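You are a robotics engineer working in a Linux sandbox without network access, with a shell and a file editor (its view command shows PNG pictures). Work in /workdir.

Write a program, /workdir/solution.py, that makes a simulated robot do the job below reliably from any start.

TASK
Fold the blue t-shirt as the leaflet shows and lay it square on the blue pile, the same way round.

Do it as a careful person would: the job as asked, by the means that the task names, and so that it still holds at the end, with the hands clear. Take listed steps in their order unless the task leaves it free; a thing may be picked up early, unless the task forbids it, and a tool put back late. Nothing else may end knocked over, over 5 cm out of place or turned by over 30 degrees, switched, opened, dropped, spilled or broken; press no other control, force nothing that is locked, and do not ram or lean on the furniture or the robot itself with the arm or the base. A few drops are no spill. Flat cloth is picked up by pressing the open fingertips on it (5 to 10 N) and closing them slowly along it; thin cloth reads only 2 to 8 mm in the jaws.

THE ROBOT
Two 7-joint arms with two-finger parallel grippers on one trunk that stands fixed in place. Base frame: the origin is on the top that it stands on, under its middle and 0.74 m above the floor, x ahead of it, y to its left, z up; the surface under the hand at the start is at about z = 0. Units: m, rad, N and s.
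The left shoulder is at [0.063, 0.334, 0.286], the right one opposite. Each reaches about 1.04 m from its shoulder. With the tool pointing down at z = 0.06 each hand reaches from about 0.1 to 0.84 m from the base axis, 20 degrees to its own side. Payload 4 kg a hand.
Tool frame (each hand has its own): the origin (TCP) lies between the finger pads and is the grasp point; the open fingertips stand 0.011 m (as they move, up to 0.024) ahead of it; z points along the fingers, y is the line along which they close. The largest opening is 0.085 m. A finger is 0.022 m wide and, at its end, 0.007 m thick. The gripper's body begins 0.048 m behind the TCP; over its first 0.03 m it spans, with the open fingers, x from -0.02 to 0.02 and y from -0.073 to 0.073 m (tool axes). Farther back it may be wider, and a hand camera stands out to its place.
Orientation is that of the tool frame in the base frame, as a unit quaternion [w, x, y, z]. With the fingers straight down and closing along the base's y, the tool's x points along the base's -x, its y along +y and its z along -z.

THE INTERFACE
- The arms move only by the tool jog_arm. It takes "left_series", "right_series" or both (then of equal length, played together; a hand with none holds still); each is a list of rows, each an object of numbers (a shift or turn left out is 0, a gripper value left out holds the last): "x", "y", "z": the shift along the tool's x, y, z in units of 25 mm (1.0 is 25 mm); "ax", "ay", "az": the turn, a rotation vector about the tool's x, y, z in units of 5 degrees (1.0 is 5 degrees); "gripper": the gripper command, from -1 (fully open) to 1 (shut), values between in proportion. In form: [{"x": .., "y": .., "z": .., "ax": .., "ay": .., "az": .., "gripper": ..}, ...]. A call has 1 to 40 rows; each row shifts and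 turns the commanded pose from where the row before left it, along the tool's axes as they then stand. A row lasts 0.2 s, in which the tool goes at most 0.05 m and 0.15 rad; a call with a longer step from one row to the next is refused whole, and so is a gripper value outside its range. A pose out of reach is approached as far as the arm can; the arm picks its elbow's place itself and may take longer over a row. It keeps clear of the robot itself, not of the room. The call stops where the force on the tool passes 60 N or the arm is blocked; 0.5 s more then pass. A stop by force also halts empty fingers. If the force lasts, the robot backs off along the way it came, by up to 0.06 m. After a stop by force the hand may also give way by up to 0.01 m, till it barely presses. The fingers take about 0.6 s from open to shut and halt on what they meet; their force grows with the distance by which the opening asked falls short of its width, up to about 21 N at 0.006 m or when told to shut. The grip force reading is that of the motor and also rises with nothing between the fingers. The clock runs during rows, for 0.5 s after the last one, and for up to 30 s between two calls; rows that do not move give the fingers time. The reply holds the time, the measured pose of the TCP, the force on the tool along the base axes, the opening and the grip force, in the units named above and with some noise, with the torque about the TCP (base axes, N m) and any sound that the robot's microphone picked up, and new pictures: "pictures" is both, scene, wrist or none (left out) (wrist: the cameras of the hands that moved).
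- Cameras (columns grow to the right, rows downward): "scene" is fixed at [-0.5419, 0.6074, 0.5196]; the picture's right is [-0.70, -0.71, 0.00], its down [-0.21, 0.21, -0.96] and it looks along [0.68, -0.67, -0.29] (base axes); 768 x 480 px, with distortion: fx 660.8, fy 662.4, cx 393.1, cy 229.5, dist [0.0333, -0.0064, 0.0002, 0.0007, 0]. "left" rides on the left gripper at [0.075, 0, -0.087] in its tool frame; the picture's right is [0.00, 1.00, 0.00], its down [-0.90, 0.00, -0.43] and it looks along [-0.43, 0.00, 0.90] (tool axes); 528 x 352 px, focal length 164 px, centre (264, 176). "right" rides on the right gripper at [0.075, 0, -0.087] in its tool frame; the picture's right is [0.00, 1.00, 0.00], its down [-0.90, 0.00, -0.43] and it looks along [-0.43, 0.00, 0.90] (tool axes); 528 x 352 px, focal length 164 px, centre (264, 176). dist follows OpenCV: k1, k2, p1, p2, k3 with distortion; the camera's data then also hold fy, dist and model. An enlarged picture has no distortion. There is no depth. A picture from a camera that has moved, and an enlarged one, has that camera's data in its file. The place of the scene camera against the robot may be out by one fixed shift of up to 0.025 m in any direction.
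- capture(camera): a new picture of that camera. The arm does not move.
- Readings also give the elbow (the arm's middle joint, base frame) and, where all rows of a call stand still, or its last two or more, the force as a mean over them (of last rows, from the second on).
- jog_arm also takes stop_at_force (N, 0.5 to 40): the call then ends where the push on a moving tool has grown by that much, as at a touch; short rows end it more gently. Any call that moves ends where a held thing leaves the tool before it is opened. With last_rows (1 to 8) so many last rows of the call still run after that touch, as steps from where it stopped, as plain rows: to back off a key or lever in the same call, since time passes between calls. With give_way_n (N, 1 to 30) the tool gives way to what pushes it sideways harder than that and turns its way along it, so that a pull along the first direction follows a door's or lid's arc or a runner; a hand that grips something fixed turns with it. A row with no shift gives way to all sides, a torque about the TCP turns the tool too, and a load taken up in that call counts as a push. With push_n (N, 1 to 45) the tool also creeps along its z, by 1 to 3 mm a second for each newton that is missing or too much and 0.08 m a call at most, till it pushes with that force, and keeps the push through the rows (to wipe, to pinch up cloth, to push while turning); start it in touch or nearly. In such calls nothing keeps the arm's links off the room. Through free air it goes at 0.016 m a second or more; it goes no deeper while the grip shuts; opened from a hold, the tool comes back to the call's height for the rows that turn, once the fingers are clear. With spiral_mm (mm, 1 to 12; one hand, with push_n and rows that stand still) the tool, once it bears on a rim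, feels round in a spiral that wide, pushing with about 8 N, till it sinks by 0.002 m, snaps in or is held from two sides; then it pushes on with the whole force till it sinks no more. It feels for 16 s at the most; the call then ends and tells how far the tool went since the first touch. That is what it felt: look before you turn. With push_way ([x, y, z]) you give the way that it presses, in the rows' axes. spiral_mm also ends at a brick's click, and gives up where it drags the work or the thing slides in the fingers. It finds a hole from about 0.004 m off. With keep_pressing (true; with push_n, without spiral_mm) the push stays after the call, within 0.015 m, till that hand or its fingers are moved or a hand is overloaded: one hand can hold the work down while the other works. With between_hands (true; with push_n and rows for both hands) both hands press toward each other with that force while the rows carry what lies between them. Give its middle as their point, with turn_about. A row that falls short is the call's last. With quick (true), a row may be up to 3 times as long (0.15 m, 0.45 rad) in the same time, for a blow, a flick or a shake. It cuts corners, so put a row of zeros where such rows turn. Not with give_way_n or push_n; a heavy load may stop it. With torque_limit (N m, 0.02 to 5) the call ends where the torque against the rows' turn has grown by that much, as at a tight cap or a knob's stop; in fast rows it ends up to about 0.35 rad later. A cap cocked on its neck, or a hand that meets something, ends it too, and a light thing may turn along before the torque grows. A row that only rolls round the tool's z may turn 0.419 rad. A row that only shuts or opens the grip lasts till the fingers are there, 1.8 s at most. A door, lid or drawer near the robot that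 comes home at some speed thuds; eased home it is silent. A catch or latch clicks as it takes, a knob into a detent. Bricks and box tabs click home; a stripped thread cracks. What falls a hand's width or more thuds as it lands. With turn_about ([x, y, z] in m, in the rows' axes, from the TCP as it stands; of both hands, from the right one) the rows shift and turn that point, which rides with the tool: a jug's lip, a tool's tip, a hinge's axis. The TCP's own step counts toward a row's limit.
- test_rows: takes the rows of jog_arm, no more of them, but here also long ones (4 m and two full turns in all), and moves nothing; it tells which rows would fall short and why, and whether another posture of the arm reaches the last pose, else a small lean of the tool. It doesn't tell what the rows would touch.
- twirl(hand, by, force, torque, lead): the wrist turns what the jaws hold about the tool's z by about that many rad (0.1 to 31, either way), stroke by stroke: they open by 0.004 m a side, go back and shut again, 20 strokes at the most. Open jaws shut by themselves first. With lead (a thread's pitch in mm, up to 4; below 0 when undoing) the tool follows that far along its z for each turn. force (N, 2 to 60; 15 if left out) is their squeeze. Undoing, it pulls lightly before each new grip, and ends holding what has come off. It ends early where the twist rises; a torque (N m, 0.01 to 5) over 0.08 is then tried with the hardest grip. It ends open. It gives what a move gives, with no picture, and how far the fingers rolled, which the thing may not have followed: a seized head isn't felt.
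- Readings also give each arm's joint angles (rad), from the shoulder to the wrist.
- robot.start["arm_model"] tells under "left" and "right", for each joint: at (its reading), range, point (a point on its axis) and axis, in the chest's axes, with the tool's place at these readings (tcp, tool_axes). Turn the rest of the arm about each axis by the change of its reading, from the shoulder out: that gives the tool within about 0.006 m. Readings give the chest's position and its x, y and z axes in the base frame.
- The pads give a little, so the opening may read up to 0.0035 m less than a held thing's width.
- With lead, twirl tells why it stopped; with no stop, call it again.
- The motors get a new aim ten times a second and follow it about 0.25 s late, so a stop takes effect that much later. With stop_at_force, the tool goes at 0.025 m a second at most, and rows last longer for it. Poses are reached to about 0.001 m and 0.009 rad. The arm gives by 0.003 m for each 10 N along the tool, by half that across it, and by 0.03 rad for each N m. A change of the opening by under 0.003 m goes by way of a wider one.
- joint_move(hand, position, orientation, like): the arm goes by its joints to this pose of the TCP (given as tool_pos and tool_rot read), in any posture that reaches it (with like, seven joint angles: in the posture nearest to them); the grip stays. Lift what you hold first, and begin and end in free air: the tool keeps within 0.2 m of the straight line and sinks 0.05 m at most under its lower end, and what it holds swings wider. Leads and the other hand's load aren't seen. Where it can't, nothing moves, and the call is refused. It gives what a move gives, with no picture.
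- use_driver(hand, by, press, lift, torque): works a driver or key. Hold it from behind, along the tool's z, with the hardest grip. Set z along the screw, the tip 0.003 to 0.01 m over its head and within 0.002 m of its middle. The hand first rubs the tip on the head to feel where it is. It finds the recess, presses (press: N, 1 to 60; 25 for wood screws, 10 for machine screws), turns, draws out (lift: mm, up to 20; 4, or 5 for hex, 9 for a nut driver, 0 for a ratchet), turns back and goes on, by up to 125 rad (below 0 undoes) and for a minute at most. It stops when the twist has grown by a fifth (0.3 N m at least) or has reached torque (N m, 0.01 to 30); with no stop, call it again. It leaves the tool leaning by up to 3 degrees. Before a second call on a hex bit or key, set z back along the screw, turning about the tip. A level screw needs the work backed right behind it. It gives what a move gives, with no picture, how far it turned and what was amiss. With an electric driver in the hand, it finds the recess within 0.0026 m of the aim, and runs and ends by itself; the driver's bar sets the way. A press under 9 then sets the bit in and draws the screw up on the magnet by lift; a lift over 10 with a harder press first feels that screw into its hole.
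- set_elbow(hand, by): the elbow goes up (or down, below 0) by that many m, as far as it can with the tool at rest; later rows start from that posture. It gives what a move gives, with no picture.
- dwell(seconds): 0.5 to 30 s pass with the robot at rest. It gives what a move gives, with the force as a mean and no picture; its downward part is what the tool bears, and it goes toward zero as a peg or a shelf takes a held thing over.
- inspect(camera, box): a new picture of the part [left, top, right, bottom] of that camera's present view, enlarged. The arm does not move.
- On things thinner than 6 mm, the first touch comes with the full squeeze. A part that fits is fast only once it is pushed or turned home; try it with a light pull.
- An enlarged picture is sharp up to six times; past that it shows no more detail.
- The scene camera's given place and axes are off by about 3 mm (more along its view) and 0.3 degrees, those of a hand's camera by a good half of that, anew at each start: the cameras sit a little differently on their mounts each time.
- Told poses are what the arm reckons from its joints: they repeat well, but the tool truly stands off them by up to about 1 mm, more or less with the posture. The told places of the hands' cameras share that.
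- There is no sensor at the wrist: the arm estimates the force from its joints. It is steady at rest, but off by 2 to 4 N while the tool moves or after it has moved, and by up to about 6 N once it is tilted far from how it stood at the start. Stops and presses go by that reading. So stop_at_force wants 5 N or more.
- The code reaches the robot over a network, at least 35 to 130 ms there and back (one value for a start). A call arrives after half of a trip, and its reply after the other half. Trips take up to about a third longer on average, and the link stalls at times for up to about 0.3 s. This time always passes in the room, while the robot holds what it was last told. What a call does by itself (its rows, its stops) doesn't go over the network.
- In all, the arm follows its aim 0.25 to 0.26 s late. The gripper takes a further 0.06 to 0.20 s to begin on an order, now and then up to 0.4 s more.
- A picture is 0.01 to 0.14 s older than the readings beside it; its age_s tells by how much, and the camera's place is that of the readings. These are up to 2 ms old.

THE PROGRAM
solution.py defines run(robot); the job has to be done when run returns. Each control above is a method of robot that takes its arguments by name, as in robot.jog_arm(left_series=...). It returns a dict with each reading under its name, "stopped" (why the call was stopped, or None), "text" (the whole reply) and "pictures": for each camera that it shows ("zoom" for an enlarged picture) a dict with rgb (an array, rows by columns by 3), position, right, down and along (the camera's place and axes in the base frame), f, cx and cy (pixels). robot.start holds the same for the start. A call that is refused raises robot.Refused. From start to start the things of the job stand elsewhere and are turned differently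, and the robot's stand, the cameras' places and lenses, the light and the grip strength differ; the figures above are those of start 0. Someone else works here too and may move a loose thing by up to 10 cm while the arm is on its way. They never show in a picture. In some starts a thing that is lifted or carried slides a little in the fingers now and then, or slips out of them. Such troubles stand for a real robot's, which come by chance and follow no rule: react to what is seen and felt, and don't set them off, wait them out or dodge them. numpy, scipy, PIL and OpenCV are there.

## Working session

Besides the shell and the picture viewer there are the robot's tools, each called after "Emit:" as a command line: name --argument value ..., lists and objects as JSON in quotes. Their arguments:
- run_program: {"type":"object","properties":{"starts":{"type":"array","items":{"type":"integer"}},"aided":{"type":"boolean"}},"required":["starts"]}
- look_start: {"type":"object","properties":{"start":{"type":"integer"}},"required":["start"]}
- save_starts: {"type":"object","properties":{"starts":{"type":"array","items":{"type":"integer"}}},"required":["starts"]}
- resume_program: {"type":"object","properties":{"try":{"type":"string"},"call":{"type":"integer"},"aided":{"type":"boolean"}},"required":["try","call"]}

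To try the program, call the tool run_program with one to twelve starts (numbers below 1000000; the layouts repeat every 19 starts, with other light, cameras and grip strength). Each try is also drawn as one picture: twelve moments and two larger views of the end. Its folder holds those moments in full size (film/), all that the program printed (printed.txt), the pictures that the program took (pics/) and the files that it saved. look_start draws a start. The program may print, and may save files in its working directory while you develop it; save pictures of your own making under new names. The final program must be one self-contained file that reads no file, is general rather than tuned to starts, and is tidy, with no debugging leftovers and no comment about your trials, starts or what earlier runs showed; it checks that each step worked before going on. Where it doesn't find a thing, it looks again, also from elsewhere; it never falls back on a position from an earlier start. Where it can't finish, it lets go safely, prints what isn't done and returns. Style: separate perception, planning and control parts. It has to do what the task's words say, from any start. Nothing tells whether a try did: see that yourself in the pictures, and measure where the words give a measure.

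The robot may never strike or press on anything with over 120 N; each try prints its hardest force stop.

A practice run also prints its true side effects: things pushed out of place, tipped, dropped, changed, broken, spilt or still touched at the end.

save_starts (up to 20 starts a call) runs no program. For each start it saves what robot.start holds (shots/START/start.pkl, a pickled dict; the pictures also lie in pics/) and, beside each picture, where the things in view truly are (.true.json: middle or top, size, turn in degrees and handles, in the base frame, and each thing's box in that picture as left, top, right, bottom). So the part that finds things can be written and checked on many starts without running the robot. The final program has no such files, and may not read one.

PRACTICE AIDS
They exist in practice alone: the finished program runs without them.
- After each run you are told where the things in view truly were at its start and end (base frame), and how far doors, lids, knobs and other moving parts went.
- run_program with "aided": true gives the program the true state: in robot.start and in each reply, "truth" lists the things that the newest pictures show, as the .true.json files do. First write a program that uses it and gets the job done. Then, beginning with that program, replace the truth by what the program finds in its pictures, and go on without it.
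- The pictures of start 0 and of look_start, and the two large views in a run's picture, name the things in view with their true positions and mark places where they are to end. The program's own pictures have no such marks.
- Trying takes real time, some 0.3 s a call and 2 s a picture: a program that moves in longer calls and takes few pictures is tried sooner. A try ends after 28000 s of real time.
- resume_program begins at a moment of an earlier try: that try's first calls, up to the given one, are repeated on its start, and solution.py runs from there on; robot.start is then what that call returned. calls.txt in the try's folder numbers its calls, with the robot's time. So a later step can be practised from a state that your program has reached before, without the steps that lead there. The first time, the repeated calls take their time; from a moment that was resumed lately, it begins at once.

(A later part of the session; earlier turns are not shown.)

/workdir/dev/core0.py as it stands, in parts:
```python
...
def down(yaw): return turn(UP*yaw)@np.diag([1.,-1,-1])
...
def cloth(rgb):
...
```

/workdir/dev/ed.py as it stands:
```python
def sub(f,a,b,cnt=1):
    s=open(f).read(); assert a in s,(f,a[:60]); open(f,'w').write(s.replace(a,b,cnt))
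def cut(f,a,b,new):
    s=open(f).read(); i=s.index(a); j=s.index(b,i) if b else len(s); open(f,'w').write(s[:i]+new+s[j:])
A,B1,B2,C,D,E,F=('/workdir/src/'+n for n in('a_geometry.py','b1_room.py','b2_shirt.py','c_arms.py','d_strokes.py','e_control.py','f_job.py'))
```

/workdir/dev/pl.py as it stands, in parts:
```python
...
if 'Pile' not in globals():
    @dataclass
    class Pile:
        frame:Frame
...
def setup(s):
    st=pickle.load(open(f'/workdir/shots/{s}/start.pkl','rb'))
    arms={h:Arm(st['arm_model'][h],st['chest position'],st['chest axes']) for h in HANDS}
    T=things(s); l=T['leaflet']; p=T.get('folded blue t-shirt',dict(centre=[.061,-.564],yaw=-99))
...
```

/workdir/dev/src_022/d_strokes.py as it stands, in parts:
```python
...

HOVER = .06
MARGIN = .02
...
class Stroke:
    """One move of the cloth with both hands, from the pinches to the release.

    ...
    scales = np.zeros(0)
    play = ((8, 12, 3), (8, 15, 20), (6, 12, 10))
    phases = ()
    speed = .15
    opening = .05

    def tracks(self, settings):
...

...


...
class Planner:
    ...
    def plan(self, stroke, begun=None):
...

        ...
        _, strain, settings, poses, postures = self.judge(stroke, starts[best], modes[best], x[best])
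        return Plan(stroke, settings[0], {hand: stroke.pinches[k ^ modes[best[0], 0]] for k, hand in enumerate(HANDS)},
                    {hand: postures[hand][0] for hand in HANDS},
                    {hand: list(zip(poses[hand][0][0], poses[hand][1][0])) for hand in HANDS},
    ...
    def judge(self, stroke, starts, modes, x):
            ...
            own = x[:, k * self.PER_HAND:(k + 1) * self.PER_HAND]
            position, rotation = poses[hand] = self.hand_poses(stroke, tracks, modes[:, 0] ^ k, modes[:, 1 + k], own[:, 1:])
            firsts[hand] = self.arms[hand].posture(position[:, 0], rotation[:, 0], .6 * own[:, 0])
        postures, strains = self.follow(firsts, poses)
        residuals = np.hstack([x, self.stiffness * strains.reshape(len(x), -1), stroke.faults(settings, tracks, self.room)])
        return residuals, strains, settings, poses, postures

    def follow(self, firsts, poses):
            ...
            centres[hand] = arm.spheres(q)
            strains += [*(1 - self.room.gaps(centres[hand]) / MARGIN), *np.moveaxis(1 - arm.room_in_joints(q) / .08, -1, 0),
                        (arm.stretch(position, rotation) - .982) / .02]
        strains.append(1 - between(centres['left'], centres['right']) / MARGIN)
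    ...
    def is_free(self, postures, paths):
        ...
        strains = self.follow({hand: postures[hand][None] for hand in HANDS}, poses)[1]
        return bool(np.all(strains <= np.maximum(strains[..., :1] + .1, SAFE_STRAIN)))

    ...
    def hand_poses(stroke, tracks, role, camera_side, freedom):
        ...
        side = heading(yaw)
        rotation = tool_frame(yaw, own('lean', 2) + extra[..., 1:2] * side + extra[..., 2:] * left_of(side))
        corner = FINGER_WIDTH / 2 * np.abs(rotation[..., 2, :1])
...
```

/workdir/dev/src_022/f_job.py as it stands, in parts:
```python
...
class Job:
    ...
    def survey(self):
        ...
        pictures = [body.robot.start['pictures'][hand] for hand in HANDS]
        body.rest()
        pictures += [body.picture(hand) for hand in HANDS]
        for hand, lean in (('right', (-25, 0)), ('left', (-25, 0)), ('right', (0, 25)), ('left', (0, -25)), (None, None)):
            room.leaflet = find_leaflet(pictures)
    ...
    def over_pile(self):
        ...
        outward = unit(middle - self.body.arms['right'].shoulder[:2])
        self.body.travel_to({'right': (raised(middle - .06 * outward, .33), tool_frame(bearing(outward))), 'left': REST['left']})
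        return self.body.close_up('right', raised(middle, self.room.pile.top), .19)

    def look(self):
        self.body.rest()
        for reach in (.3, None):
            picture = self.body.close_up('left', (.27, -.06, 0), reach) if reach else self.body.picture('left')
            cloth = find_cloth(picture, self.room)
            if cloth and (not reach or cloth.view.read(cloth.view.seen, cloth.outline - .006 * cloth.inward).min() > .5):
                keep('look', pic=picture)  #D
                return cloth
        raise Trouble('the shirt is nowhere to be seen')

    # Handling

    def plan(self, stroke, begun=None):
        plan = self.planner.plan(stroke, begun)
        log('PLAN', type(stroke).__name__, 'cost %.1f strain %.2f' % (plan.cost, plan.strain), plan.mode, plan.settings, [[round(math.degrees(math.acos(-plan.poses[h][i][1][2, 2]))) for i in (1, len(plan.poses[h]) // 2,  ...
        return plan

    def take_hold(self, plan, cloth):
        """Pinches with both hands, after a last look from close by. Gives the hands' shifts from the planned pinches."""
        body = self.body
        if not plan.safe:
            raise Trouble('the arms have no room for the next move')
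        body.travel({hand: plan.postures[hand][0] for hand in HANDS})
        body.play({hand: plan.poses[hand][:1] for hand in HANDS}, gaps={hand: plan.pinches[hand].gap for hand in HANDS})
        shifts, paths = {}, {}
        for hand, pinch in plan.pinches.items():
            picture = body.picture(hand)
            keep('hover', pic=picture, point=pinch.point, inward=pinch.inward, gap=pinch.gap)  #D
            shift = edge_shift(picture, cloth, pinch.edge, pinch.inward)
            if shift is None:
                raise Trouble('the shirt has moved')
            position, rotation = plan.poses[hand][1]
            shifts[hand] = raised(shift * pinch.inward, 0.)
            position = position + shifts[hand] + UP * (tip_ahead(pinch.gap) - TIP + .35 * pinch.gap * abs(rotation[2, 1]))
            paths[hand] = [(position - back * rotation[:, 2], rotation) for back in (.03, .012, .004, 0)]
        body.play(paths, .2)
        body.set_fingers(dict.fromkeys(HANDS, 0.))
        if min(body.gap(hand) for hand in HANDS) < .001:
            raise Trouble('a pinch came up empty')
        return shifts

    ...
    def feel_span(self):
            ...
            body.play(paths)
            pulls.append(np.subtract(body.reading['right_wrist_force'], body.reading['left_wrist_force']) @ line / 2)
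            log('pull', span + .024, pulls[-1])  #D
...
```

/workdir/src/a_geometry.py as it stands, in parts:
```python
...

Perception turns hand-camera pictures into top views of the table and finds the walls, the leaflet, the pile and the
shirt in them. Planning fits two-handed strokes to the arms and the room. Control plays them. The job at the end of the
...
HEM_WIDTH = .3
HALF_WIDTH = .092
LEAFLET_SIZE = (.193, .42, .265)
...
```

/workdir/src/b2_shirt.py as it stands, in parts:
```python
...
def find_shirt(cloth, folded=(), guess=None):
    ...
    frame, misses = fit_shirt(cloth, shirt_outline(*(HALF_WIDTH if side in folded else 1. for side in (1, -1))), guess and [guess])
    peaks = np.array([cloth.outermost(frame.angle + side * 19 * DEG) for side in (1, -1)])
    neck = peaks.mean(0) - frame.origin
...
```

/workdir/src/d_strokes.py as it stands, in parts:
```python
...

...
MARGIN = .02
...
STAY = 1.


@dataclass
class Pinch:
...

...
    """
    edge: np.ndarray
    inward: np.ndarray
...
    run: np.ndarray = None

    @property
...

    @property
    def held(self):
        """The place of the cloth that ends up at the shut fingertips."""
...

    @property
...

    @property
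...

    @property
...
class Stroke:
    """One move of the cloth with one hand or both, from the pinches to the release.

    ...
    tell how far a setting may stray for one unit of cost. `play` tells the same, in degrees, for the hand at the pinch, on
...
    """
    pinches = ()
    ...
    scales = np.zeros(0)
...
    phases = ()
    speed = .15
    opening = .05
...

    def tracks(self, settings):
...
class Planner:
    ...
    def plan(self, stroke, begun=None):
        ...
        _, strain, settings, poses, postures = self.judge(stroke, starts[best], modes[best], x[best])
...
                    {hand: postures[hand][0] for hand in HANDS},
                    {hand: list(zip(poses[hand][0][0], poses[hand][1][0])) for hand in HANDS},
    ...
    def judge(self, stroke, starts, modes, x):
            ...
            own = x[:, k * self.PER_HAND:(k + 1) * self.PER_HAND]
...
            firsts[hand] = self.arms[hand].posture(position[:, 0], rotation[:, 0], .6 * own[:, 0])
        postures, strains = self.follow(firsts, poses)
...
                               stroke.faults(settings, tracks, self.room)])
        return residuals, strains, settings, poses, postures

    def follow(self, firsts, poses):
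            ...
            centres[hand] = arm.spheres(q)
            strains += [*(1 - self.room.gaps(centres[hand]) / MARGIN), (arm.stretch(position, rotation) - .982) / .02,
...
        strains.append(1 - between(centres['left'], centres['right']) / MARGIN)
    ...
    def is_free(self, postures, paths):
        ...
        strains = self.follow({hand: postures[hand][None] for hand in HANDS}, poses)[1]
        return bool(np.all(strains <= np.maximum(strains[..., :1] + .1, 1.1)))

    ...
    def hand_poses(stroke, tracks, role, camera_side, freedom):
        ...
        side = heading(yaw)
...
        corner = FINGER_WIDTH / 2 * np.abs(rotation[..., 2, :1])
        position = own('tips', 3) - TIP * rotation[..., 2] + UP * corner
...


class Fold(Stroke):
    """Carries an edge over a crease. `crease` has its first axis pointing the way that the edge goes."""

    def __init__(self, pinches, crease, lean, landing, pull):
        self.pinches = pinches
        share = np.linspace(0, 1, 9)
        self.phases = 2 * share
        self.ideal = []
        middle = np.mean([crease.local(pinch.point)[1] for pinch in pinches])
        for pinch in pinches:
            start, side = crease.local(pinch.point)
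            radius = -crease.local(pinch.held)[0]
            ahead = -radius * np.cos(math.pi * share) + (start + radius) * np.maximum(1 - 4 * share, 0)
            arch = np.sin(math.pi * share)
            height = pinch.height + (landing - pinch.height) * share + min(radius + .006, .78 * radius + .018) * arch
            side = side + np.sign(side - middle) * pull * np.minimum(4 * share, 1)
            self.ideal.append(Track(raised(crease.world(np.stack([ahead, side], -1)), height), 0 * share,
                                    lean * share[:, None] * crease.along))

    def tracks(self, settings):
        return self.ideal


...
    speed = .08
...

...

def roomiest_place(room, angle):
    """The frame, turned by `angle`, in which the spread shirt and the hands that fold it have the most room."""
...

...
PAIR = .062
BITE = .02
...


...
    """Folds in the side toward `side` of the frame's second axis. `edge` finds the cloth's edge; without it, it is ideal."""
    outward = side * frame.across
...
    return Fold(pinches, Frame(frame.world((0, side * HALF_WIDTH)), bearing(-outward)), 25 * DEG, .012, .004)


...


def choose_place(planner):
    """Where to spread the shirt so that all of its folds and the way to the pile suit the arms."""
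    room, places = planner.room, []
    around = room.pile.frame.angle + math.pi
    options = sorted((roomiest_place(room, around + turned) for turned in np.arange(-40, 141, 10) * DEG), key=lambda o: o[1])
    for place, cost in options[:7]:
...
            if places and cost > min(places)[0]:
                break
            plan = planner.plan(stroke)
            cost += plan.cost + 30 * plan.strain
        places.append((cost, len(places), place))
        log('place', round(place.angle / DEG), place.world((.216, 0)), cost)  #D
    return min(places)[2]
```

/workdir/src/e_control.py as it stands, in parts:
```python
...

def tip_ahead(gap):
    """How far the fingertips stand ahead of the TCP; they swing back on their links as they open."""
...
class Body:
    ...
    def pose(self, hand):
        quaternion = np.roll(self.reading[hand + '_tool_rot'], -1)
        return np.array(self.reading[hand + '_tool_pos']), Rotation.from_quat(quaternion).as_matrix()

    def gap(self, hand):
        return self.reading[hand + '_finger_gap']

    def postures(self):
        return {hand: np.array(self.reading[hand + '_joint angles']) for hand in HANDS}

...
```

```bash
cd /workdir; python - <<'EOF'
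exec(open('dev/ed.py').read())
sub(B2,'side * 14 * DEG','side * 19 * DEG')
cut(D,'HOVER = .06','@dataclass\nclass Track','''APPROACH = .115
MARGIN = .02
SAFE_STRAIN = .75
STAY = 1.


@dataclass
class Pinch:
    """A hold on an edge of the cloth. One finger pins it, `bite` inside the edge; the other sweeps in from `clear` outside.

    `thickness` is that of the pressed cloth and `floor` the height of what it lies on. `run` is the way along the edge that
    ends up pointing to the other hand.
    """
    edge: np.ndarray
    inward: np.ndarray
    bite: float = .022
    clear: float = .006
    thickness: float = .002
    floor: float = 0.
    run: np.ndarray = None

    @property
    def gap(self):
        return self.bite + self.clear

    @property
    def held(self):
        """The place of the cloth that ends up at the shut fingertips."""
        return self.edge + self.inward * self.bite

    @property
    def point(self):
        return self.held - self.inward * self.gap / 2 * (1 - STAY)

    @property
    def height(self):
        return self.floor + .7 * self.thickness

    @property
    def lean(self):
        """The lean of the wrist that sets the outer finger on the floor while the inner one is on the cloth."""
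        return -self.inward * self.thickness / (self.gap + FINGER_THICKNESS)


''')
sub(D,'''    play = ((8, 12, 3), (8, 15, 20), (6, 12, 10))
    phases = ()
    speed = .15
    opening = .05
''','''    play = ((8, 10, 1.5), (8, 15, 20), (6, 12, 10))
    phases = ()
    speed = .15
    opening = .05
    parting = 0.
''')
sub(D,'''    the way and at the release: its yaw, its lean along the fingers' width and its lean along their closing line.
''','''    the way and at the release: its yaw, its lean along the fingers' width and its lean along their closing line. The fingers
    let go by `opening` and go on by `parting` as they draw back.
''')
sub(D,'One move of the cloth with both hands,','One move of the cloth with one hand or both,')
sub(D,'''        return Plan(stroke, settings[0], {hand: stroke.pinches[k ^ modes[best[0], 0]] for k, hand in enumerate(HANDS)},
''','''        return Plan(stroke, settings[0], dict(zip(HANDS[::1 - 2 * modes[best[0], 0]], stroke.pinches)),
''')
sub(D,'''        residuals = np.hstack([x, self.stiffness * strains.reshape(len(x), -1), stroke.faults(settings, tracks, self.room)])
''','''        crossed = np.maximum(poses['right'][0][:, [0, -1], 1] - poses['left'][0][:, [0, -1], 1], 0) / .1
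        residuals = np.hstack([x, self.stiffness * strains.reshape(len(x), -1), crossed,
                               stroke.faults(settings, tracks, self.room)])
''')
sub(D,'''            position, rotation = poses[hand] = self.hand_poses(stroke, tracks, modes[:, 0] ^ k, modes[:, 1 + k], own[:, 1:])
''','''            idle, role = np.divmod(modes[:, 0] ^ k, len(tracks))
            position, rotation = poses[hand] = self.hand_poses(stroke, tracks, role, modes[:, 1 + k], own[:, 1:])
            position[idle > 0], rotation[idle > 0] = REST[hand]
''')
sub(D,"*np.moveaxis(1 - arm.room_in_joints(q) / .08, -1, 0),\n                        (arm","(arm")
sub(D,"(arm.stretch(position, rotation) - .982) / .02]","(arm.stretch(position, rotation) - .982) / .02,\n                        *np.moveaxis(1 - arm.room_in_joints(q) / JOINT_MARGINS, -1, 0)]")
sub(D,"np.maximum(strains[..., :1] + .1, SAFE_STRAIN)))","np.maximum(strains[..., :1] + .1, 1.1)))")
cut(D,"        rotation = tool_frame(yaw, own('lean', 2)",'def roomiest_place','''        lean = own('lean', 2) + blend[:, :1] * np.array([pinch.lean for pinch in stroke.pinches])[role, None]
        rotation = tool_frame(yaw, lean + extra[..., 1:2] * side + extra[..., 2:] * left_of(side))
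        corner = FINGER_WIDTH / 2 * np.abs(rotation[..., 2, :1])
        position = own('tips', 3) - TIP * rotation[..., 2] + UP * corner
        over = position[:, :1] - APPROACH * rotation[:, :1, :, 2]
        off = position[:, -1:] - .04 * rotation[:, -1:, :, 2] + raised(stroke.parting * unit(lean[:, -1:]), 0.)
        rotation = rotation[:, [0, *range(len(stroke.phases)), -1, -1]]
        return np.concatenate([over, position, off, off + .07 * UP], 1), rotation


class Fold(Stroke):
    """Carries an edge over a crease. `crease` has its first axis pointing the way that the edge goes."""

    def __init__(self, pinches, crease, lean, landing, pull):
        self.pinches = pinches
        share = np.linspace(0, 1, 9)
        self.phases = 2 * share
        self.ideal = []
        middle = np.mean([crease.local(pinch.point)[1] for pinch in pinches])
        for pinch in pinches:
            start, side = crease.local(pinch.point)
            radius = -crease.local(pinch.held)[0]
            ahead = -radius * np.cos(math.pi * share) + (start + radius) * np.maximum(1 - 4 * share, 0)
            arch = np.sin(math.pi * share)
            height = pinch.height + (landing - pinch.height) * share + min(radius + .006, .78 * radius + .018) * arch
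            side = side + np.sign(side - middle) * pull * np.minimum(4 * share, 1)
            self.ideal.append(Track(raised(crease.world(np.stack([ahead, side], -1)), height), 0 * share,
                                    lean * share[:, None] * crease.along))

    def tracks(self, settings):
        return self.ideal


class Drag(Stroke):
    """Draws the cloth along by an edge, as from the frame `source` to the frame `target`."""
    speed = .08
    opening = .04
    parting = .015

    def __init__(self, pinches, source, target):
        self.pinches, self.phases = pinches, np.linspace(0, 2, 5)
        share = np.array([0, .1, .5, .8, 1])
        self.ideal = []
        for pinch in pinches:
            way = target.world(source.local(pinch.held)) - pinch.point
            tips = raised(pinch.point + share[:, None] * way, pinch.height + .008 * np.sign(share))
            self.ideal.append(Track(tips, share * wrap(target.angle - source.angle), -40 * DEG * share[:, None] * pinch.inward))

    def tracks(self, settings):
        return self.ideal


class Lay(Stroke):
    """Lifts the cloth by two pinches till it hangs free, and draws it down flat with the hands going ahead of it.

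    The settings are where the middle between the hands ends, how far the line between them turns, the way of the hands (1 to
    the left of the line from the first pinch to the second, -1 to its right), the detour that they make in carrying, and how
    far the cloth slides once it has touched down.
    """
    RISE, CARRY, SINK = 4, 8, 7
    play = ((10, 10, 2), (20, 25, 30), (12, 18, 15))
    speed = .22
    parting = .02
    detour, slide = (0, 0), .08
    drop, floor, lean, landing = SHIRT_LENGTH, 0., 25 * DEG, .012
    widest = None
    footprint = None

    def __init__(self, pinches, span, end, ways, scales):
        self.pinches, self.span = pinches, span
        self.line = bearing(pinches[1].point - pinches[0].point)
        starts = [[*end.origin, wrap(end.angle - way * math.pi / 2 - self.line) + round_trip, way, *self.detour, self.slide]
                  for way in ways for round_trip in (0, -2 * math.pi, 2 * math.pi)]
        self.starts = np.array([start for start in starts if abs(start[2]) < 240 * DEG])
        self.scales = np.r_[scales, 0, .12, .12, .025]
        self.phases = np.r_[np.linspace(0, 1, self.RISE + 1), np.ones(self.CARRY), np.linspace(1, 2, self.SINK + 1)[1:]]

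    def end(self, settings):
        return Frame(settings[..., None, :2], (self.line + settings[..., 2] + settings[..., 3] * math.pi / 2)[..., None])

    def tracks(self, settings):
        def ramp(before, count):
            return np.clip((np.arange(len(self.phases)) - before) / count, 0, 1)

        def sinking(*values):
            return np.interp(sink, (0, 1 / self.SINK, 1 - 1 / self.SINK, 1), values)

        rise, carry, sink = ramp(0, self.RISE), ramp(self.RISE - 1, self.CARRY), ramp(self.RISE + self.CARRY, self.SINK)
        first, second = (pinch.point for pinch in self.pinches)
        end = self.end(settings)
        behind = sinking(self.drop + .02, self.drop - .045, .04, 0) + settings[:, 6:] * sinking(1, 1, 0, 0)
        height = self.floor + sinking(self.drop + .02, self.drop - .03, self.landing + .008, self.landing)
        height = self.pinches[0].height * (1 - rise) + height * rise
        middle = (first + second) / 2 * (1 - carry[:, None]) + (end.origin - behind[..., None] * end.along) * carry[:, None]
        middle = middle + settings[:, None, 4:6] * np.sin(math.pi * carry)[:, None]
        turned = settings[:, 2:3] * carry
        spread = ramp(self.RISE + self.CARRY - 1, 1) if self.widest else rise
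        span = length(second - first) * (1 - spread) + self.span * spread * sinking(1, 1, 1, .97)
        lean = (.6 * rise + .4 * sink)[:, None] * self.lean * heading(self.line + turned + settings[:, 3:4] * math.pi / 2)
        tracks = []
        for pinch, sign in zip(self.pinches, (-1, 1)):
            twist = 0 if pinch.run is None else wrap(bearing(sign * (first - second)) - bearing(pinch.run))
            tips = raised(middle + sign * span[:, None] / 2 * heading(self.line + turned), height)
            tracks.append(Track(tips, turned + twist * rise, lean))
        return tracks

    def faults(self, settings, tracks, room):
        """The cloth has to hang clear of everything and to come down on free table."""
        carried = slice(self.RISE, self.RISE + self.CARRY + 1)
        first, second = (track.tips[:, carried] for track in tracks)
        hanging = np.concatenate([first + share * (second - first) - self.drop * UP for share in (0, .5, 1)], 1)
        faults = [(.02 - room.distances(hanging).min(0)) / .04]
        if self.footprint is not None:
            faults.append((.015 - room.distances(raised(self.end(settings).world(self.footprint), .02)).min(0)) / .015)
        return np.maximum(np.hstack(faults), 0)


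class Shake(Lay):
    """Lays crumpled cloth out near `place` by two of its tips; the hands find by feel how far apart they can go."""
    play = ((25, 14, 4), (35, 25, 35), (25, 20, 20))
    drop, landing, widest = .41, .02, .45

    def __init__(self, tips, place):
        pinches = [Pinch(*tip, bite=.028, thickness=.003) for tip in tips]
        span = max(length(tips[0][0] - tips[1][0]), .3)
        self.footprint = np.array([(-back * self.drop, side * (span + back * .12)) for back in np.linspace(0, 1, 6)
                                   for side in np.linspace(-.5, .5, 5)])
        super().__init__(pinches, span, Frame(place.world((self.drop, 0)), place.angle), (1, -1), (.04, .04, .3))


HEM_ANGLE = 0.


class HemLay(Lay):
    """Lays the shirt face down on `place` by the corners of its hem, or only somewhere near if it need not be `exact`."""
    drop = SHIRT_LENGTH - .01

    def __init__(self, frame, corners, face_up, place, edge=None, exact=True):
        pinches = []
        for side, corner in zip((-1, 1), corners):
            inward = heading(frame.angle - side * HEM_ANGLE)
            spot = corner + .016 * (frame.along - side * frame.across)
            pinches.append(Pinch(edge(spot, -inward) if edge else spot - .016 * inward, inward, run=-side * frame.across))
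        self.widest = 1.07 * (HEM_WIDTH - .034)
        if not exact:
            self.footprint = (.02, 0) - SHIRT_SPOTS
        super().__init__(pinches, self.widest, Frame(place.world((.02, 0)), place.angle + math.pi), (-1 if face_up else 1,),
                         (.006, .006, .03) if exact else (.04, .04, .3))


OVERSHOOT = .05


class TurnOver(Lay):
    """Lays the folded shirt on the pile by its collar end, on a way that passes well ahead of the trunk."""
    detour, slide = (.11, 0), .05
    lean, landing, opening = 45 * DEG, .016, .04

    def __init__(self, packet, setback, pile, edge=None):
        frame, half = packet.frame, packet.size[0] / 2
        pinches = []
        for spot in frame.world([(half - setback, -PAIR), (half - setback, PAIR)]):
            rim = edge(spot, frame.along) if edge else spot
            pinches.append(Pinch(rim, -frame.along, np.clip((rim - spot) @ frame.along, 0, .02) + BITE, thickness=.004))
        self.drop, self.floor = 2 * half - setback - BITE + .005, pile.top
        end = Frame(pile.frame.world((half - setback - BITE + OVERSHOOT, 0)), pile.frame.angle)
        super().__init__(pinches, 2 * PAIR * 1.07, end, (1,), (.008, .008, .04))


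''')
cut(D,'HALF_WIDTH = .09',None,'''HEM_SHORT = .012
PAIR = .062
BITE = .02
SLEEVE_SPOT = .085


def side_fold(frame, long, side, edge=None):
    """Folds in the side toward `side` of the frame's second axis. `edge` finds the cloth's edge; without it, it is ideal."""
    outward = side * frame.across
    spots = frame.world([(.025, side * .15), (long - SLEEVE_SPOT, side * .17)])
    pinches = [Pinch(edge(spot, outward) if edge else spot, -outward) for spot in spots]
    return Fold(pinches, Frame(frame.world((0, side * HALF_WIDTH)), bearing(-outward)), 25 * DEG, .012, .004)


def hem_fold(frame, long, edge=None):
    spots = frame.world([(0, -.068), (0, .068)])
    pinches = [Pinch(edge(spot, -frame.along) if edge else spot, frame.along, thickness=.003) for spot in spots]
    return Fold(pinches, Frame(frame.world(((long - HEM_SHORT) / 2, 0)), frame.angle), 35 * DEG, .022, .004)


def choose_place(planner):
    """Where to spread the shirt so that all of its folds and the way to the pile suit the arms."""
    room, places = planner.room, []
    around = room.pile.frame.angle + math.pi
    options = sorted((roomiest_place(room, around + turned) for turned in np.arange(-40, 141, 10) * DEG), key=lambda o: o[1])
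    for place, cost in options[:7]:
        packet = Pile(Frame(place.world((SHIRT_LENGTH - room.pile.size[0] / 2, 0)), place.angle), room.pile.size, 0.)
        for stroke in (side_fold(place, SHIRT_LENGTH, -1), side_fold(place, SHIRT_LENGTH, 1), hem_fold(place, SHIRT_LENGTH),
                       TurnOver(packet, .02, room.pile), HemLay(place, place.world([(0, -.15), (0, .15)]), False, place)):
            if places and cost > min(places)[0]:
                break
            plan = planner.plan(stroke)
            cost += plan.cost + 30 * plan.strain
        places.append((cost, len(places), place))
        log('place', round(place.angle / DEG), place.world((.216, 0)), cost)  #D
    return min(places)[2]


''')
EOF
cat > dev/t7.py <<'EOF'
exec(open('/workdir/dev/pl.py').read())
for s in map(int,sys.argv[1:]):
    P,place=from_run(f'022_start{s}'); t=time.time(); place=choose_place(P); room=P.room; print(s,'place',round(place.angle/DEG),place.world((.21,0)),'%.0fs'%(time.time()-t))
    packet=Pile(Frame(place.world((SHIRT_LENGTH - room.pile.size[0] / 2, 0)), place.angle), room.pile.size, 0.)
    c=find_cloth(load(f'022_start{s}/006_look.pkl')['pic'],room); S=find_shirt(c); hc=[S.hem_corner(k) for k in(-1,1)]
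    src=Frame(room.pile.frame.world((.05,0)),room.pile.frame.angle)
    rest={h:P.arms[h].posture(REST[h][0][None],REST[h][1][None],np.zeros(1))[0] for h in HANDS}
    for n,st in dict(lay1=HemLay(S.frame,hc,S.face_up,place,c.edge),lay1r=HemLay(S.frame,hc,S.face_up,place,c.edge,False),lay=HemLay(place, place.world([(0, -.15), (0, .15)]), False, place),s1=side_fold(place, SHIRT_LENGTH, 1),s2=side_fold(place, SHIRT_LENGTH, -1),hem=hem_fold(place, SHIRT_LENGTH),over=TurnOver(packet,.02,room.pile),drag=Drag([Pinch(src.world((-.108,0)),src.along,floor=.064,thickness=.005)],src,room.pile.frame)).items():
        pl=P.plan(st); r=[]
        for k in (0,-1):
            best=None
            for o in (HANDS,HANDS[::-1]):
                q=dict(rest); m=0
                for h in o:
                    if h not in pl.pinches: continue
                    ro=find_route(P.arms,room,h,q,pl.postures[h][k]); q[h]=pl.postures[h][k]; m+=len(ro) if ro else 50
                best=min(best or 99,m)
                if best<=2: break
            r.append(best)
        ex=''
        if isinstance(st,Lay): ex='turn %d slide %.3f end %s'%(pl.settings[2]/DEG,pl.settings[6],((pl.settings-st.starts[np.argmin(np.abs(st.starts[:,2]-pl.settings[2]))])[:3]*(1000,1000,1/DEG)).round())
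        print('  %-5s %5.1f %.2f'%(n,pl.cost,pl.strain),r,ex,why(P,pl) if pl.strain>.3 else '')
EOF
(python dev/t7.py 20 26 47 > /tmp/a.txt 2>&1 &  python dev/t7.py 30 34 27 > /tmp/b.txt 2>&1; wait); cat /tmp/a.txt /tmp/b.txt | cut -c1-190
```

```text
20 place 253 [ 0.26  -0.049] 25s
  lay1   43.5 0.75 [3, 4] turn -179 slide 0.040 end [2. 0. 2.] l:wall019@21 l:q4 0.07@1 l:far0.982@13 r:trunk18@18 r:wall020@0 r:leaf19@1 r:q6 0.03@13 arms18@1
  lay1r  38.5 0.42 [3, 4] turn -170 slide 0.069 end [-25. -51.  10.] l:wall019@21 l:q4 0.08@1 l:far0.983@13 r:trunk16@15 arms19@1
  lay    14.7 0.07 [4, 4] turn 0 slide 0.042 end [-1.  2. -1.] 
  s1      1.7 0.02 [2, 2]  
  s2      6.2 0.07 [3, 2]  
  hem    15.6 0.09 [3, 2]  
  over    9.9 0.10 [3, 2] turn -39 slide 0.050 end [-2. -2.  0.] 
  drag    1.7 0.08 [1, 1]  
26 place 226 [0.341 0.051] 38s
  lay1    7.9 0.01 [3, 4] turn -182 slide 0.079 end [-2. -0.  0.] 
  lay1r   6.3 0.04 [3, 4] turn -174 slide 0.078 end [-37.  -2.   8.] 
  lay     2.9 0.02 [3, 3] turn 0 slide 0.080 end [-0. -0. -0.] 
  s1      0.0 0.00 [2, 2]  
  s2      0.0 0.00 [2, 2]  
  hem    11.8 0.04 [3, 3]  
  over   13.6 0.08 [2, 2] turn -26 slide 0.029 end [  5. -11.   4.] 
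  drag    1.8 0.08 [1, 1]  
47 place 252 [ 0.22  -0.059] 29s
  lay1  145.9 0.60 [3, 5] turn -140 slide 0.061 end [-6.  1.  7.] l:leaf11@19 l:q6 0.08@5 r:trunk10@18 r:wall018@21 r:leaf8@1 r:q6 0.06@13 arms18@22
  lay1r 145.7 1.16 [3, 4] turn -122 slide 0.034 end [-64. -37.  24.] l:trunk18@5 l:wall020@21 l:leaf15@18 r:trunk9@18 r:leaf-3@1 arms18@19
  lay    11.9 0.09 [4, 5] turn 0 slide 0.054 end [-0.  1. -0.] 
  s1      3.6 0.07 [3, 2]  
  s2      8.3 0.08 [3, 2]  
  hem    22.3 0.10 [3, 3]  
  over   18.5 0.25 [3, 2] turn -39 slide 0.049 end [-2.  1.  1.] 
  drag    1.7 0.08 [1, 1]  
30 place 263 [ 0.34  -0.019] 33s
  lay1    1.3 0.04 [3, 4] turn -141 slide 0.078 end [-0.  0.  0.] 
  lay1r   1.3 0.03 [3, 4] turn -140 slide 0.078 end [-3.  3.  1.] 
  lay     2.1 0.02 [3, 4] turn 0 slide 0.076 end [0. 0. 0.] 
  s1      0.2 0.02 [3, 3]  
  s2      1.9 0.02 [2, 3]  
  hem     2.1 0.03 [3, 3]  
  over   34.4 0.10 [3, 2] turn -97 slide -0.033 end [  4. -10.   2.] 
  drag    2.6 0.13 [3, 2]  
34 place 293 [ 0.309 -0.029] 25s
  lay1    8.2 0.11 [3, 3] turn -105 slide 0.074 end [-2. -2. -1.] 
  lay1r  14.0 0.47 [3, 3] turn -109 slide 0.075 end [ -6. -30.  -4.] l:wall019@21 l:q4 0.08@21 l:far0.983@13 r:trunk11@19 arms19@3
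  lay     3.9 0.02 [3, 4] turn 0 slide 0.080 end [-1. -1. -0.] 
  s1      3.6 0.11 [3, 2]  
  s2      6.2 0.07 [2, 2]  
  hem     6.4 0.02 [3, 2]  
  over    5.2 0.08 [2, 2] turn -50 slide 0.044 end [-1.  0. -0.] 
  drag    1.9 0.08 [1, 1]  
27 place 307 [ 0.249 -0.229] 33s
  lay1   79.5 0.99 [3, 2] turn -102 slide 0.053 end [3. 2. 1.] l:q4 0.06@1 l:far0.982@13 r:trunk17@17 r:leaf0@1 r:q4 0.08@19 arms15@1
  lay1r 102.2 1.29 [3, 2] turn -106 slide 0.048 end [19.  6. -3.] l:q4 0.05@1 r:trunk17@17 r:leaf-6@1 arms13@1
  lay    20.5 0.08 [3, 3] turn 1 slide 0.057 end [5. 2. 2.] 
  s1      1.0 0.01 [2, 2]  
  s2      3.3 0.01 [2, 2]  
  hem    27.7 0.19 [3, 2]  
  over   28.8 0.12 [3, 2] turn -70 slide 0.031 end [-4.  2. -1.] 
  drag    1.6 0.07 [1, 1]  
```

```bash
cd /workdir; python - <<'EOF'
exec(open('dev/ed.py').read())
sub(F,'''        body.rest()
        pictures += [body.picture(hand) for hand in HANDS]
''','''        body.play({hand: [(raised(position, .4), rotation), (REST[hand][0], rotation)]
                   for hand, (position, rotation) in body.aims.items()}, .2)
        body.rest()
        pictures += [body.picture(hand) for hand in HANDS]
''')
sub(F,'''        self.body.travel_to({'right': (raised(middle - .06 * outward, .33), tool_frame(bearing(outward))), 'left': REST['left']})
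''','''        over = raised(middle - .06 * outward, .33), tool_frame(bearing(outward))
        self.body.travel(self.body.reaching(dict(REST, right=over)))
''')
sub(E,'''def tip_ahead''','''class Missed(Trouble):
    """The hands did not get hold of the cloth, which lies as it was."""


def tip_ahead''')
cut(F,'    def look(self):',None,'''    def look(self):
        self.body.rest()
        cloth = find_cloth(self.body.picture('left'), self.room)
        if not cloth:
            raise Trouble('the shirt is nowhere to be seen')
        picture = self.body.close_up('left', raised(cloth.middle, 0.), length(cloth.outline - cloth.middle).max() + .01)
        keep('look', pic=picture)  #D
        return find_cloth(picture, self.room) or cloth

    # Handling

    def plan(self, stroke, begun=None):
        plan = self.planner.plan(stroke, begun)
        log('PLAN', type(stroke).__name__, 'cost %.1f strain %.2f' % (plan.cost, plan.strain), plan.mode, plan.settings, [[round(math.degrees(math.acos(-plan.poses[h][i][1][2, 2]))) for i in (1, len(plan.poses[h]) // 2, -2)] for h in HANDS])  #D
        return plan

    def take_hold(self, plan, cloth):
        """Pinches as planned, after a last look from close by at the edges of `cloth`."""
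        body = self.body
        if not plan.safe:
            raise Trouble('the arms have no room for the next move')
        shifts = dict.fromkeys(plan.pinches, 0.)

        def pose(hand, back=0., shut=0.):
            pinch, (position, rotation) = plan.pinches[hand], plan.poses[hand][1]
            inward = shifts[hand] - STAY * (pinch.gap - shut) / 2
            return position + raised(inward * pinch.inward, tip_ahead(pinch.gap - shut) - TIP) - back * rotation[:, 2], rotation

        body.travel({hand: plan.postures[hand][0] for hand in HANDS})
        body.play({hand: [pose(hand, .055)] for hand in shifts}, gaps={hand: pinch.gap for hand, pinch in plan.pinches.items()})
        for hand, pinch in plan.pinches.items():
            picture = body.picture(hand)
            keep('hover', pic=picture, point=pinch.point, inward=pinch.inward, gap=pinch.gap)  #D
            shifts[hand] = edge_shift(picture, cloth, pinch.edge, pinch.inward) if cloth else 0.
            if shifts[hand] is None:
                raise Missed('the shirt has moved')
        body.play({hand: [pose(hand, back) for back in (.03, .012, .004, 0)] for hand in shifts}, .2)
        sweeps = {hand: pinch.gap - .007 for hand, pinch in plan.pinches.items()}
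        shares = np.linspace(0, 1, int(min(sweeps.values()) / .0034) + 1)[1:]
        body.play({hand: [pose(hand, 0., share * sweeps[hand]) for share in shares] for hand in shifts},
                  gaps=dict.fromkeys(shifts, .007))
        body.set_fingers(dict.fromkeys(shifts, 0.))
        if min(map(body.gap, shifts)) < .001:
            raise Missed('a pinch came up empty')

    def follow(self, plan, first, last):
        """Plays a part of a plan in short legs, each checked from the postures that the arms have truly taken."""
        body = self.body
        numbers = np.arange(len(plan.poses['left']))[first:last]
        for leg in np.array_split(numbers, math.ceil(len(numbers) / 8)):
            paths = {hand: [plan.poses[hand][k] for k in leg] for hand in plan.pinches}
            log('dev', *[np.abs(body.postures()[h] - plan.postures[h][leg[0] - 1]).max() for h in HANDS])  #D
            if not self.planner.is_free(body.postures(), paths):
                log('REPOSTURE')  #D
                for hand in paths:
                    body.swing(hand, plan.postures[hand][leg[0] - 1])
                if not self.planner.is_free(body.postures(), paths):
                    raise Trouble('an arm has strayed from its planned way')
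            body.play(paths, plan.stroke.speed)
            if min(map(body.gap, paths)) < .0007:
                raise Trouble('the cloth has slipped from the fingers')

    def release(self, plan):
        self.body.set_fingers(dict.fromkeys(plan.pinches, plan.stroke.opening))
        self.follow(plan, -2, None)

    def perform(self, plan, cloth):
        stroke, first = plan.stroke, 2
        self.take_hold(plan, cloth)
        if isinstance(stroke, Lay):
            first = Lay.RISE + Lay.CARRY + 1
            if stroke.widest:
                self.follow(plan, 2, first)
                stroke.span = self.feel_span(stroke.widest)
                stroke.starts = (plan.settings - plan.freedom[-len(stroke.scales):] * stroke.scales)[None]
                plan = self.plan(stroke, plan)
                if not plan.safe:
                    raise Trouble('the arms have no room to lay the shirt out')
            else:
                self.follow(plan, 2, first)
                keep('hang', pics=[self.body.picture(c) for c in ('scene', 'left', 'right')])  #D
        self.follow(plan, first, -2)
        keep('held', pics=[self.body.picture(hand) for hand in plan.pinches])  #D
        self.release(plan)

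    def feel_span(self, widest):
        """Moves the hands apart till the cloth pulls on them. Gives the span at which it is just taut."""
        body, pulls = self.body, []
        while True:
            tips = [body.aims[hand][0] + TIP * body.aims[hand][1][:, 2] for hand in HANDS]
            span, line = length(tips[0] - tips[1]), unit(tips[0] - tips[1])
            step = min(.022, widest - span)
            paths = {hand: [(body.aims[hand][0] + sign * step / 2 * line, body.aims[hand][1])] for hand, sign in zip(HANDS, (1, -1))}
            if step < .003 or not self.planner.is_free(body.postures(), paths):
                return span
            body.play(paths)
            pulls.append(np.subtract(body.reading['right_wrist_force'], body.reading['left_wrist_force']) @ line / 2)
            log('pull', span + step, pulls[-1])  #D
            if pulls[-1] > min(min(pulls), 2.) + 3.:
                return span + step - .028

    def let_go(self):
        body = self.body
        body.set_fingers(dict.fromkeys(HANDS, .04))
        body.play({hand: [(position - .08 * rotation[:, 2] * (position[2] < .2), rotation)] for hand, (position, rotation) in body.aims.items()})

    def attempt(self, step, *arguments):
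        """Takes a step, anew if the hands miss the cloth."""
        for tries_left in (2, 1, 0):
            try:
                return step(*arguments)
            except Missed as missed:
                log('MISSED', missed)  #D
                if not tries_left:
                    raise
                self.let_go()
                self.cloth = self.look()

    # The leaflet's steps

    def shake_plan(self, cloth):
        """A plan to take the cloth by two tips far apart; of open cloth, by two that lie along one side."""
        def worth(pair):
            across = Frame(pair[0][0], bearing(pair[1][0] - pair[0][0])).local(cloth.outline)[:, 1]
            return length(pair[0][0] - pair[1][0]) - 1.5 * (cloth.area > .06) * min(across.max(), -across.min())

        tips = [tip for tip in cloth.tips() if self.room.distances(raised(tip[0], .06)).min() > .035]
        plans = []
        for pair in sorted(itertools.combinations(tips, 2), key=worth, reverse=True)[:8]:
            plan = self.plan(Shake(pair, self.place))
            plans.append((plan.cost + 1000 * (not plan.safe) - 1000 * worth(pair), len(plans), plan))
            if plan.safe and plan.cost < 40:
                break
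        return min(plans)[2]

    def see(self, folded=()):
        shirt = find_shirt(self.cloth, folded, self.frame if folded else None)
        self.frame = shirt.frame
        log('SHIRT', round(shirt.frame.angle / DEG), 'area %.3f L %.3f collar %.3f sun %.1f' % (self.cloth.area, shirt.length, shirt.collar_width, self.cloth.sun_showing), np.percentile(shirt.misses, (50, 90)), [[round(1000 * shirt.frame.local(self.cloth.edge(shirt.frame.world((s, sg * .12)), sg * shirt.frame.across, .04, .15))[1]) for s in (.03, .12, .2, .27, .31, .35)] for sg in (1, -1)])  #D
        return shirt

    def spread_once(self):
        """One more lay toward the flat shirt. Tells whether it is there already."""
        shirt, cloth = self.see(), self.cloth
        frame, corners = shirt.frame, [shirt.hem_corner(side) for side in (-1, 1)]
        hem = frame.local(corners[1]) - frame.local(corners[0])
        flat = np.percentile(shirt.misses, 90) < .018 and .06 < shirt.collar_width < .12 and hem[1] > .26 and abs(hem[0]) < .025
        placed = abs(wrap(frame.angle - self.place.angle)) < 9 * DEG and length(frame.origin - self.place.origin) < .035
        if flat and placed and not shirt.face_up:
            return True
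        plan = None
        if cloth.area > .085 and np.median(shirt.misses) < (.025 if cloth.print else .012) and hem[1] > .16:
            for exact in (True, False):
                plan = self.plan(HemLay(frame, corners, shirt.face_up, self.place, cloth.edge, exact))
                if plan.safe and plan.cost < 60:
                    break
        self.perform(plan if plan and plan.safe and plan.cost < 120 else self.shake_plan(cloth), cloth)
        self.cloth = self.look()
        return False

    def fold_side(self, side, folded):
        shirt = self.see(folded)
        self.perform(self.plan(side_fold(shirt.frame, shirt.length, side, self.cloth.edge)), self.cloth)
        self.cloth = self.look()

    def tuck_in(self):
        """Folds in whatever sticks out furthest at a side. Tells whether nothing does."""
        frame = self.see((1, -1)).frame
        local = frame.local(self.cloth.outline)
        s, w = local[np.argmax(np.abs(local[:, 1]))]
        out, inward = abs(w) - HALF_WIDTH, -np.sign(w) * frame.across
        if out < .014:
            return True
        pinch = Pinch(frame.world((s, w)), inward, min(out, .022))
        crease = Frame(pinch.held + inward * max(out - pinch.bite, .008), bearing(inward))
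        self.perform(self.plan(Fold([pinch], crease, 25 * DEG, .018, 0.)), self.cloth)
        self.cloth = self.look()
        return False

    def fold_hem(self):
        shirt = self.see((1, -1))
        frame, cloth = shirt.frame, self.cloth
        shoulders = [cloth.edge(frame.world((shirt.length, w)), frame.along, .006) for w in (-PAIR, PAIR)]
        self.setback = shirt.length - frame.local(shoulders)[:, 0].mean()
        self.perform(self.plan(hem_fold(frame, shirt.length, cloth.edge)), cloth)
        self.cloth = self.look()

    def turn_over(self):
        self.packet = Pile(*box_round(self.cloth.outline, self.frame.angle), 0.)
        log('PACKET', self.packet.size, 'fill', self.cloth.area / self.packet.size.prod(), 'setback', self.setback)  #D
        self.perform(self.plan(TurnOver(self.packet, self.setback, self.room.pile, self.cloth.edge)), self.cloth)

    def square_up(self, act):
        pile, half = self.room.pile, self.packet.size[0] / 2
        picture = self.over_pile()
        keep('final', pics=[picture, self.body.picture('scene')])  #D
        view = TopView(picture, pile.frame.origin, .25, pile.top + .03)
        printed = view.find_print(view.inside(max(view.garments(), key=area)))[1]
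        if not printed:
            raise Trouble('the print does not show')
        frame = Frame(printed.world((NECK_TO_SUN - half, 0)), printed.angle)
        log('ONPILE', pile.frame.local(frame.origin), round(wrap(frame.angle - pile.frame.angle) / DEG))  #D
        if act and pile.frame.local(frame.origin)[0] > .012:
            pinch = Pinch(frame.world((-half, 0)), frame.along, .022, .012, .005, pile.top + .002)
            self.perform(self.plan(Drag([pinch], frame, pile.frame)), None)
            return False
        return True

    def do(self):
        self.survey()
        self.cloth = self.look()
        if not any(self.attempt(self.spread_once) for _ in range(5)):
            raise Trouble('the shirt will not lie flat')
        self.attempt(self.fold_side, 1, ())
        self.attempt(self.fold_side, -1, (1,))
        any(self.attempt(self.tuck_in) for _ in range(2))
        self.attempt(self.fold_hem)
        self.attempt(self.turn_over)
        self.square_up(True) or self.square_up(False)


def run(robot):
    Job(robot).do()
''')
EOF
cat > dev/x_var.py <<'EOF'
_V={54:(1,0,.085,.062,.05,45),53:(1,45,.085,.045,.0,45),43:(1,90,.085,.075,.05,45),39:(0,0,.11,.062,.0,15),45:(1,45,.065,.045,.05,45),49:(1,90,.11,.062,.05,45),
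    66:(1,45,.085,.062,.05,45),46:(1,0,.065,.075,.0,15),41:(0,45,.085,.062,.06,45),38:(1,0,.11,.062,.0,45),51:(0,90,.085,.045,.0,20),56:(1,45,.11,.075,.05,60)}
STAY,HEM_ANGLE,SLEEVE_SPOT,PAIR,OVERSHOOT,_l=_V[START]; HEM_ANGLE*=DEG; TurnOver.lean=_l*DEG
EOF
cat > dev/fake.py <<'EOF'
# runs the Job against a kinematic stand-in, with recorded pictures, to catch coding errors
exec(open('/workdir/dev/pl.py').read())
def log(*a):
    if a[0] in('PLAN','SHIRT','PACKET','ONPILE','REPOSTURE','MISSED'): print(*[np.round(x,3) if isinstance(x,(float,np.ndarray)) else x for x in a][:3])
class R:
    class Refused(Exception): pass
    def __init__(s,d):
        s.start=pickle.load(open(f"/workdir/shots/{int(d.split('start')[1])%19}/start.pkl",'rb')); st=s.start
        s.arms={h:Arm(st['arm_model'][h],st['chest position'],st['chest axes']) for h in HANDS}; s.q={h:np.array(st[h+'_joint angles']) for h in HANDS}; s.g=dict(left=.085,right=.085)
    def rep(s):
        r=dict(stopped=None,text='')
        for h in HANDS:
            p,Ro=s.arms[h].pose(s.q[h]); r.update({h+'_tool_pos':p,h+'_tool_rot':np.roll(Rotation.from_matrix(Ro).as_quat(),1),h+'_finger_gap':max(s.g[h],.0025),h+'_joint angles':s.q[h],h+'_wrist_force':[0,0,0]})
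        return r
    def jog_arm(s,**k):
        for h in HANDS:
            p,Ro=s.arms[h].pose(s.q[h])
            for r in k.get(h+'_series',[]):
                d=np.array([r['x'],r['y'],r['z']])*.025; a=np.array([r['ax'],r['ay'],r['az']])*5*DEG; assert length(d)<=.05 and length(a)<=.15
                p=p+Ro@d; Ro=Ro@turn(a)
                for _ in range(3): s.q[h]=s.arms[h].step(s.q[h][None],p[None],Ro[None])[0]
                if 'gripper' in r: s.g[h]=(1-r['gripper'])*.0425
        return s.rep()
    def joint_move(s,hand,like,**k): s.q[hand]=np.array(like); return s.rep()
    def capture(s,camera,box=None): return dict(pictures={camera:s.start['pictures'][camera]})
    inspect=capture
d=sys.argv[1]; r=R(d); job=Job(r); P,job.place=from_run(d); job.room.__dict__.update(P.room.__dict__)
looks=iter(sorted(glob.glob(f'/workdir/runs/{d}/*look.pkl'))) if len(sys.argv)<3 else iter([f'/workdir/runs/{d}/{int(n):03d}_look.pkl' for n in sys.argv[2:]])
def look(): job.body.rest(); return find_cloth(pickle.load(open(next(looks),'rb'))['pic'],job.room)
job.look=look; job.survey=lambda:None; edge_shift=lambda *a:0.
op=job.over_pile
def over(): op(); f=load(d+'/*final.pkl'); return f.get('pic') or f['pics'][0]
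job.over_pile=over
job.do()
job.room.pile.frame.origin=job.room.pile.frame.world((-.06,0)); job.square_up(True); job.over_pile(); job.let_go()
EOF
python dev/fake.py 022_start35 2 6 11 16 20 24 24 2>&1 | tail -22
```

```text
SHIRT 94 area 0.033 L 0.418 collar 0.071 sun 0.0
PLAN Shake cost 7.2 strain 0.07
PLAN Shake cost 13.3 strain 0.18
SHIRT 323 area 0.114 L 0.422 collar 0.024 sun 0.0
PLAN HemLay cost 43.1 strain 0.89
PLAN HemLay cost 49.4 strain 0.99
PLAN Shake cost 17.4 strain 0.12
PLAN Shake cost 18.9 strain 0.09
SHIRT -80 area 0.126 L 0.417 collar 0.091 sun 0.0
SHIRT -80 area 0.126 L 0.417 collar 0.091 sun 0.0
PLAN Fold cost 3.4 strain 0.07
SHIRT -80 area 0.101 L 0.419 collar 0.095 sun 0.0
PLAN Fold cost 8.5 strain 0.11
SHIRT -78 area 0.076 L 0.423 collar 0.092 sun 0.0
SHIRT -78 area 0.076 L 0.423 collar 0.092 sun 0.0
PLAN Fold cost 7.9 strain 0.12
PACKET [0.223 0.203] fill
PLAN TurnOver cost 5.1 strain 0.18
ONPILE [-0.057  0.019] -24
ONPILE [0.004 0.021] -14
```

```bash
cd /workdir; cat > dev/t8.py <<'EOF'
exec(open('/workdir/dev/pl.py').read())
s=35; P,place=from_run(f'022_start{s}'); room=P.room
c=find_cloth(load(f'022_start{s}/006_look.pkl')['pic'],room); S=find_shirt(c); hc=[S.hem_corner(k) for k in(-1,1)]
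for HEM_ANGLE in (0,45*DEG,90*DEG):
    pl=P.plan(HemLay(S.frame,hc,S.face_up,place,c.edge)); print(desc(pl),why(P,pl))
# first move
for s in (20,24,26,27,30,34,35,47):
    P,place=from_run(f'022_start{s}'); st=pickle.load(open(f'/workdir/shots/{s%19}/start.pkl','rb')); q={h:np.array(st[h+'_joint angles']) for h in HANDS}; poses={}
    for h in HANDS:
        p,R=P.arms[h].pose(q[h]); pp=np.vstack([np.linspace(p,raised(p,.4),4),np.linspace(raised(p,.4),REST[h][0],5)]); poses[h]=(pp[None],np.repeat(R[None],9,0)[None])
    qq,strain=P.follow({h:q[h][None] for h in HANDS},poses); rest={h:P.arms[h].posture(REST[h][0][None],REST[h][1][None],np.zeros(1))[0] for h in HANDS}
    print(s,strain.max((0,1)).round(1),[P.room.gaps(P.arms[h].spheres(np.linspace(qq[h][0,-1],rest[h],30))).min(1)[1:4] for h in HANDS])
EOF
python dev/t8.py
```

```text
cost   43.1 strain 0.89 l@[0.199 0.095] yaw-126 tilt [4, 37, 17] r@[ 0.068 -0.078] yaw-106 tilt [1, 23, 18] [ 0.258  0.142 -0.714  1.    -0.013 -0.003  0.068] l:wall019@18 l:q4 0.07@21 r:trunk2@1 r:q4 0.06@1 arms20@22
cost   60.9 strain 1.02 l@[0.197 0.097] yaw   9 tilt [4, 36, 17] r@[ 0.062 -0.074] yaw-105 tilt [3, 27, 16] [ 0.257  0.143 -0.699  1.     0.013 -0.074  0.064] l:wall019@22 l:q4 0.08@1 l:far0.983@13 r:trunk-0@1 r:q4 0.04@1 arms19@21
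cost   37.0 strain 0.82 l@[0.202 0.102] yaw -40 tilt [3, 37, 17] r@[ 0.062 -0.075] yaw -41 tilt [3, 7, 7] [ 0.259  0.141 -0.689  1.     0.017 -0.028  0.071] l:wall019@22 l:q4 0.08@21 l:far0.982@13 r:trunk4@1 r:q4 0.05@1 arms20@22
20 [0.  0.  0.  0.  0.  0.  0.  0.  0.1] [array([0.111, 0.655, 0.312]), array([0.521, 0.315, 0.507])]
24 [0.  0.  0.  0.  0.  0.  0.  0.  0.1] [array([0.109, 0.627, 0.318]), array([0.528, 0.29 , 0.468])]
26 [0.  0.  0.  0.  0.  0.  0.  0.  0.2] [array([0.239, 0.672, 0.386]), array([0.234, 0.228, 0.271])]
27 [0.  0.  0.  0.  0.  0.  0.  0.  0.1] [array([0.11 , 0.647, 0.3  ]), array([0.523, 0.308, 0.504])]
30 [0.  0.  0.  0.  0.  0.  0.  0.  0.1] [array([0.165, 0.72 , 0.423]), array([0.166, 0.243, 0.225])]
34 [0.  0.  0.  0.  0.  0.  0.  0.  0.1] [array([0.113, 0.65 , 0.376]), array([0.515, 0.306, 0.517])]
35 [0.  0.  0.  0.  0.  0.  0.  0.  0.1] [array([0.109, 0.651, 0.338]), array([0.524, 0.312, 0.457])]
47 [0.  0.  0.  0.  0.  0.  0.  0.  0.1] [array([0.099, 0.638, 0.276]), array([0.542, 0.316, 0.487])]
```

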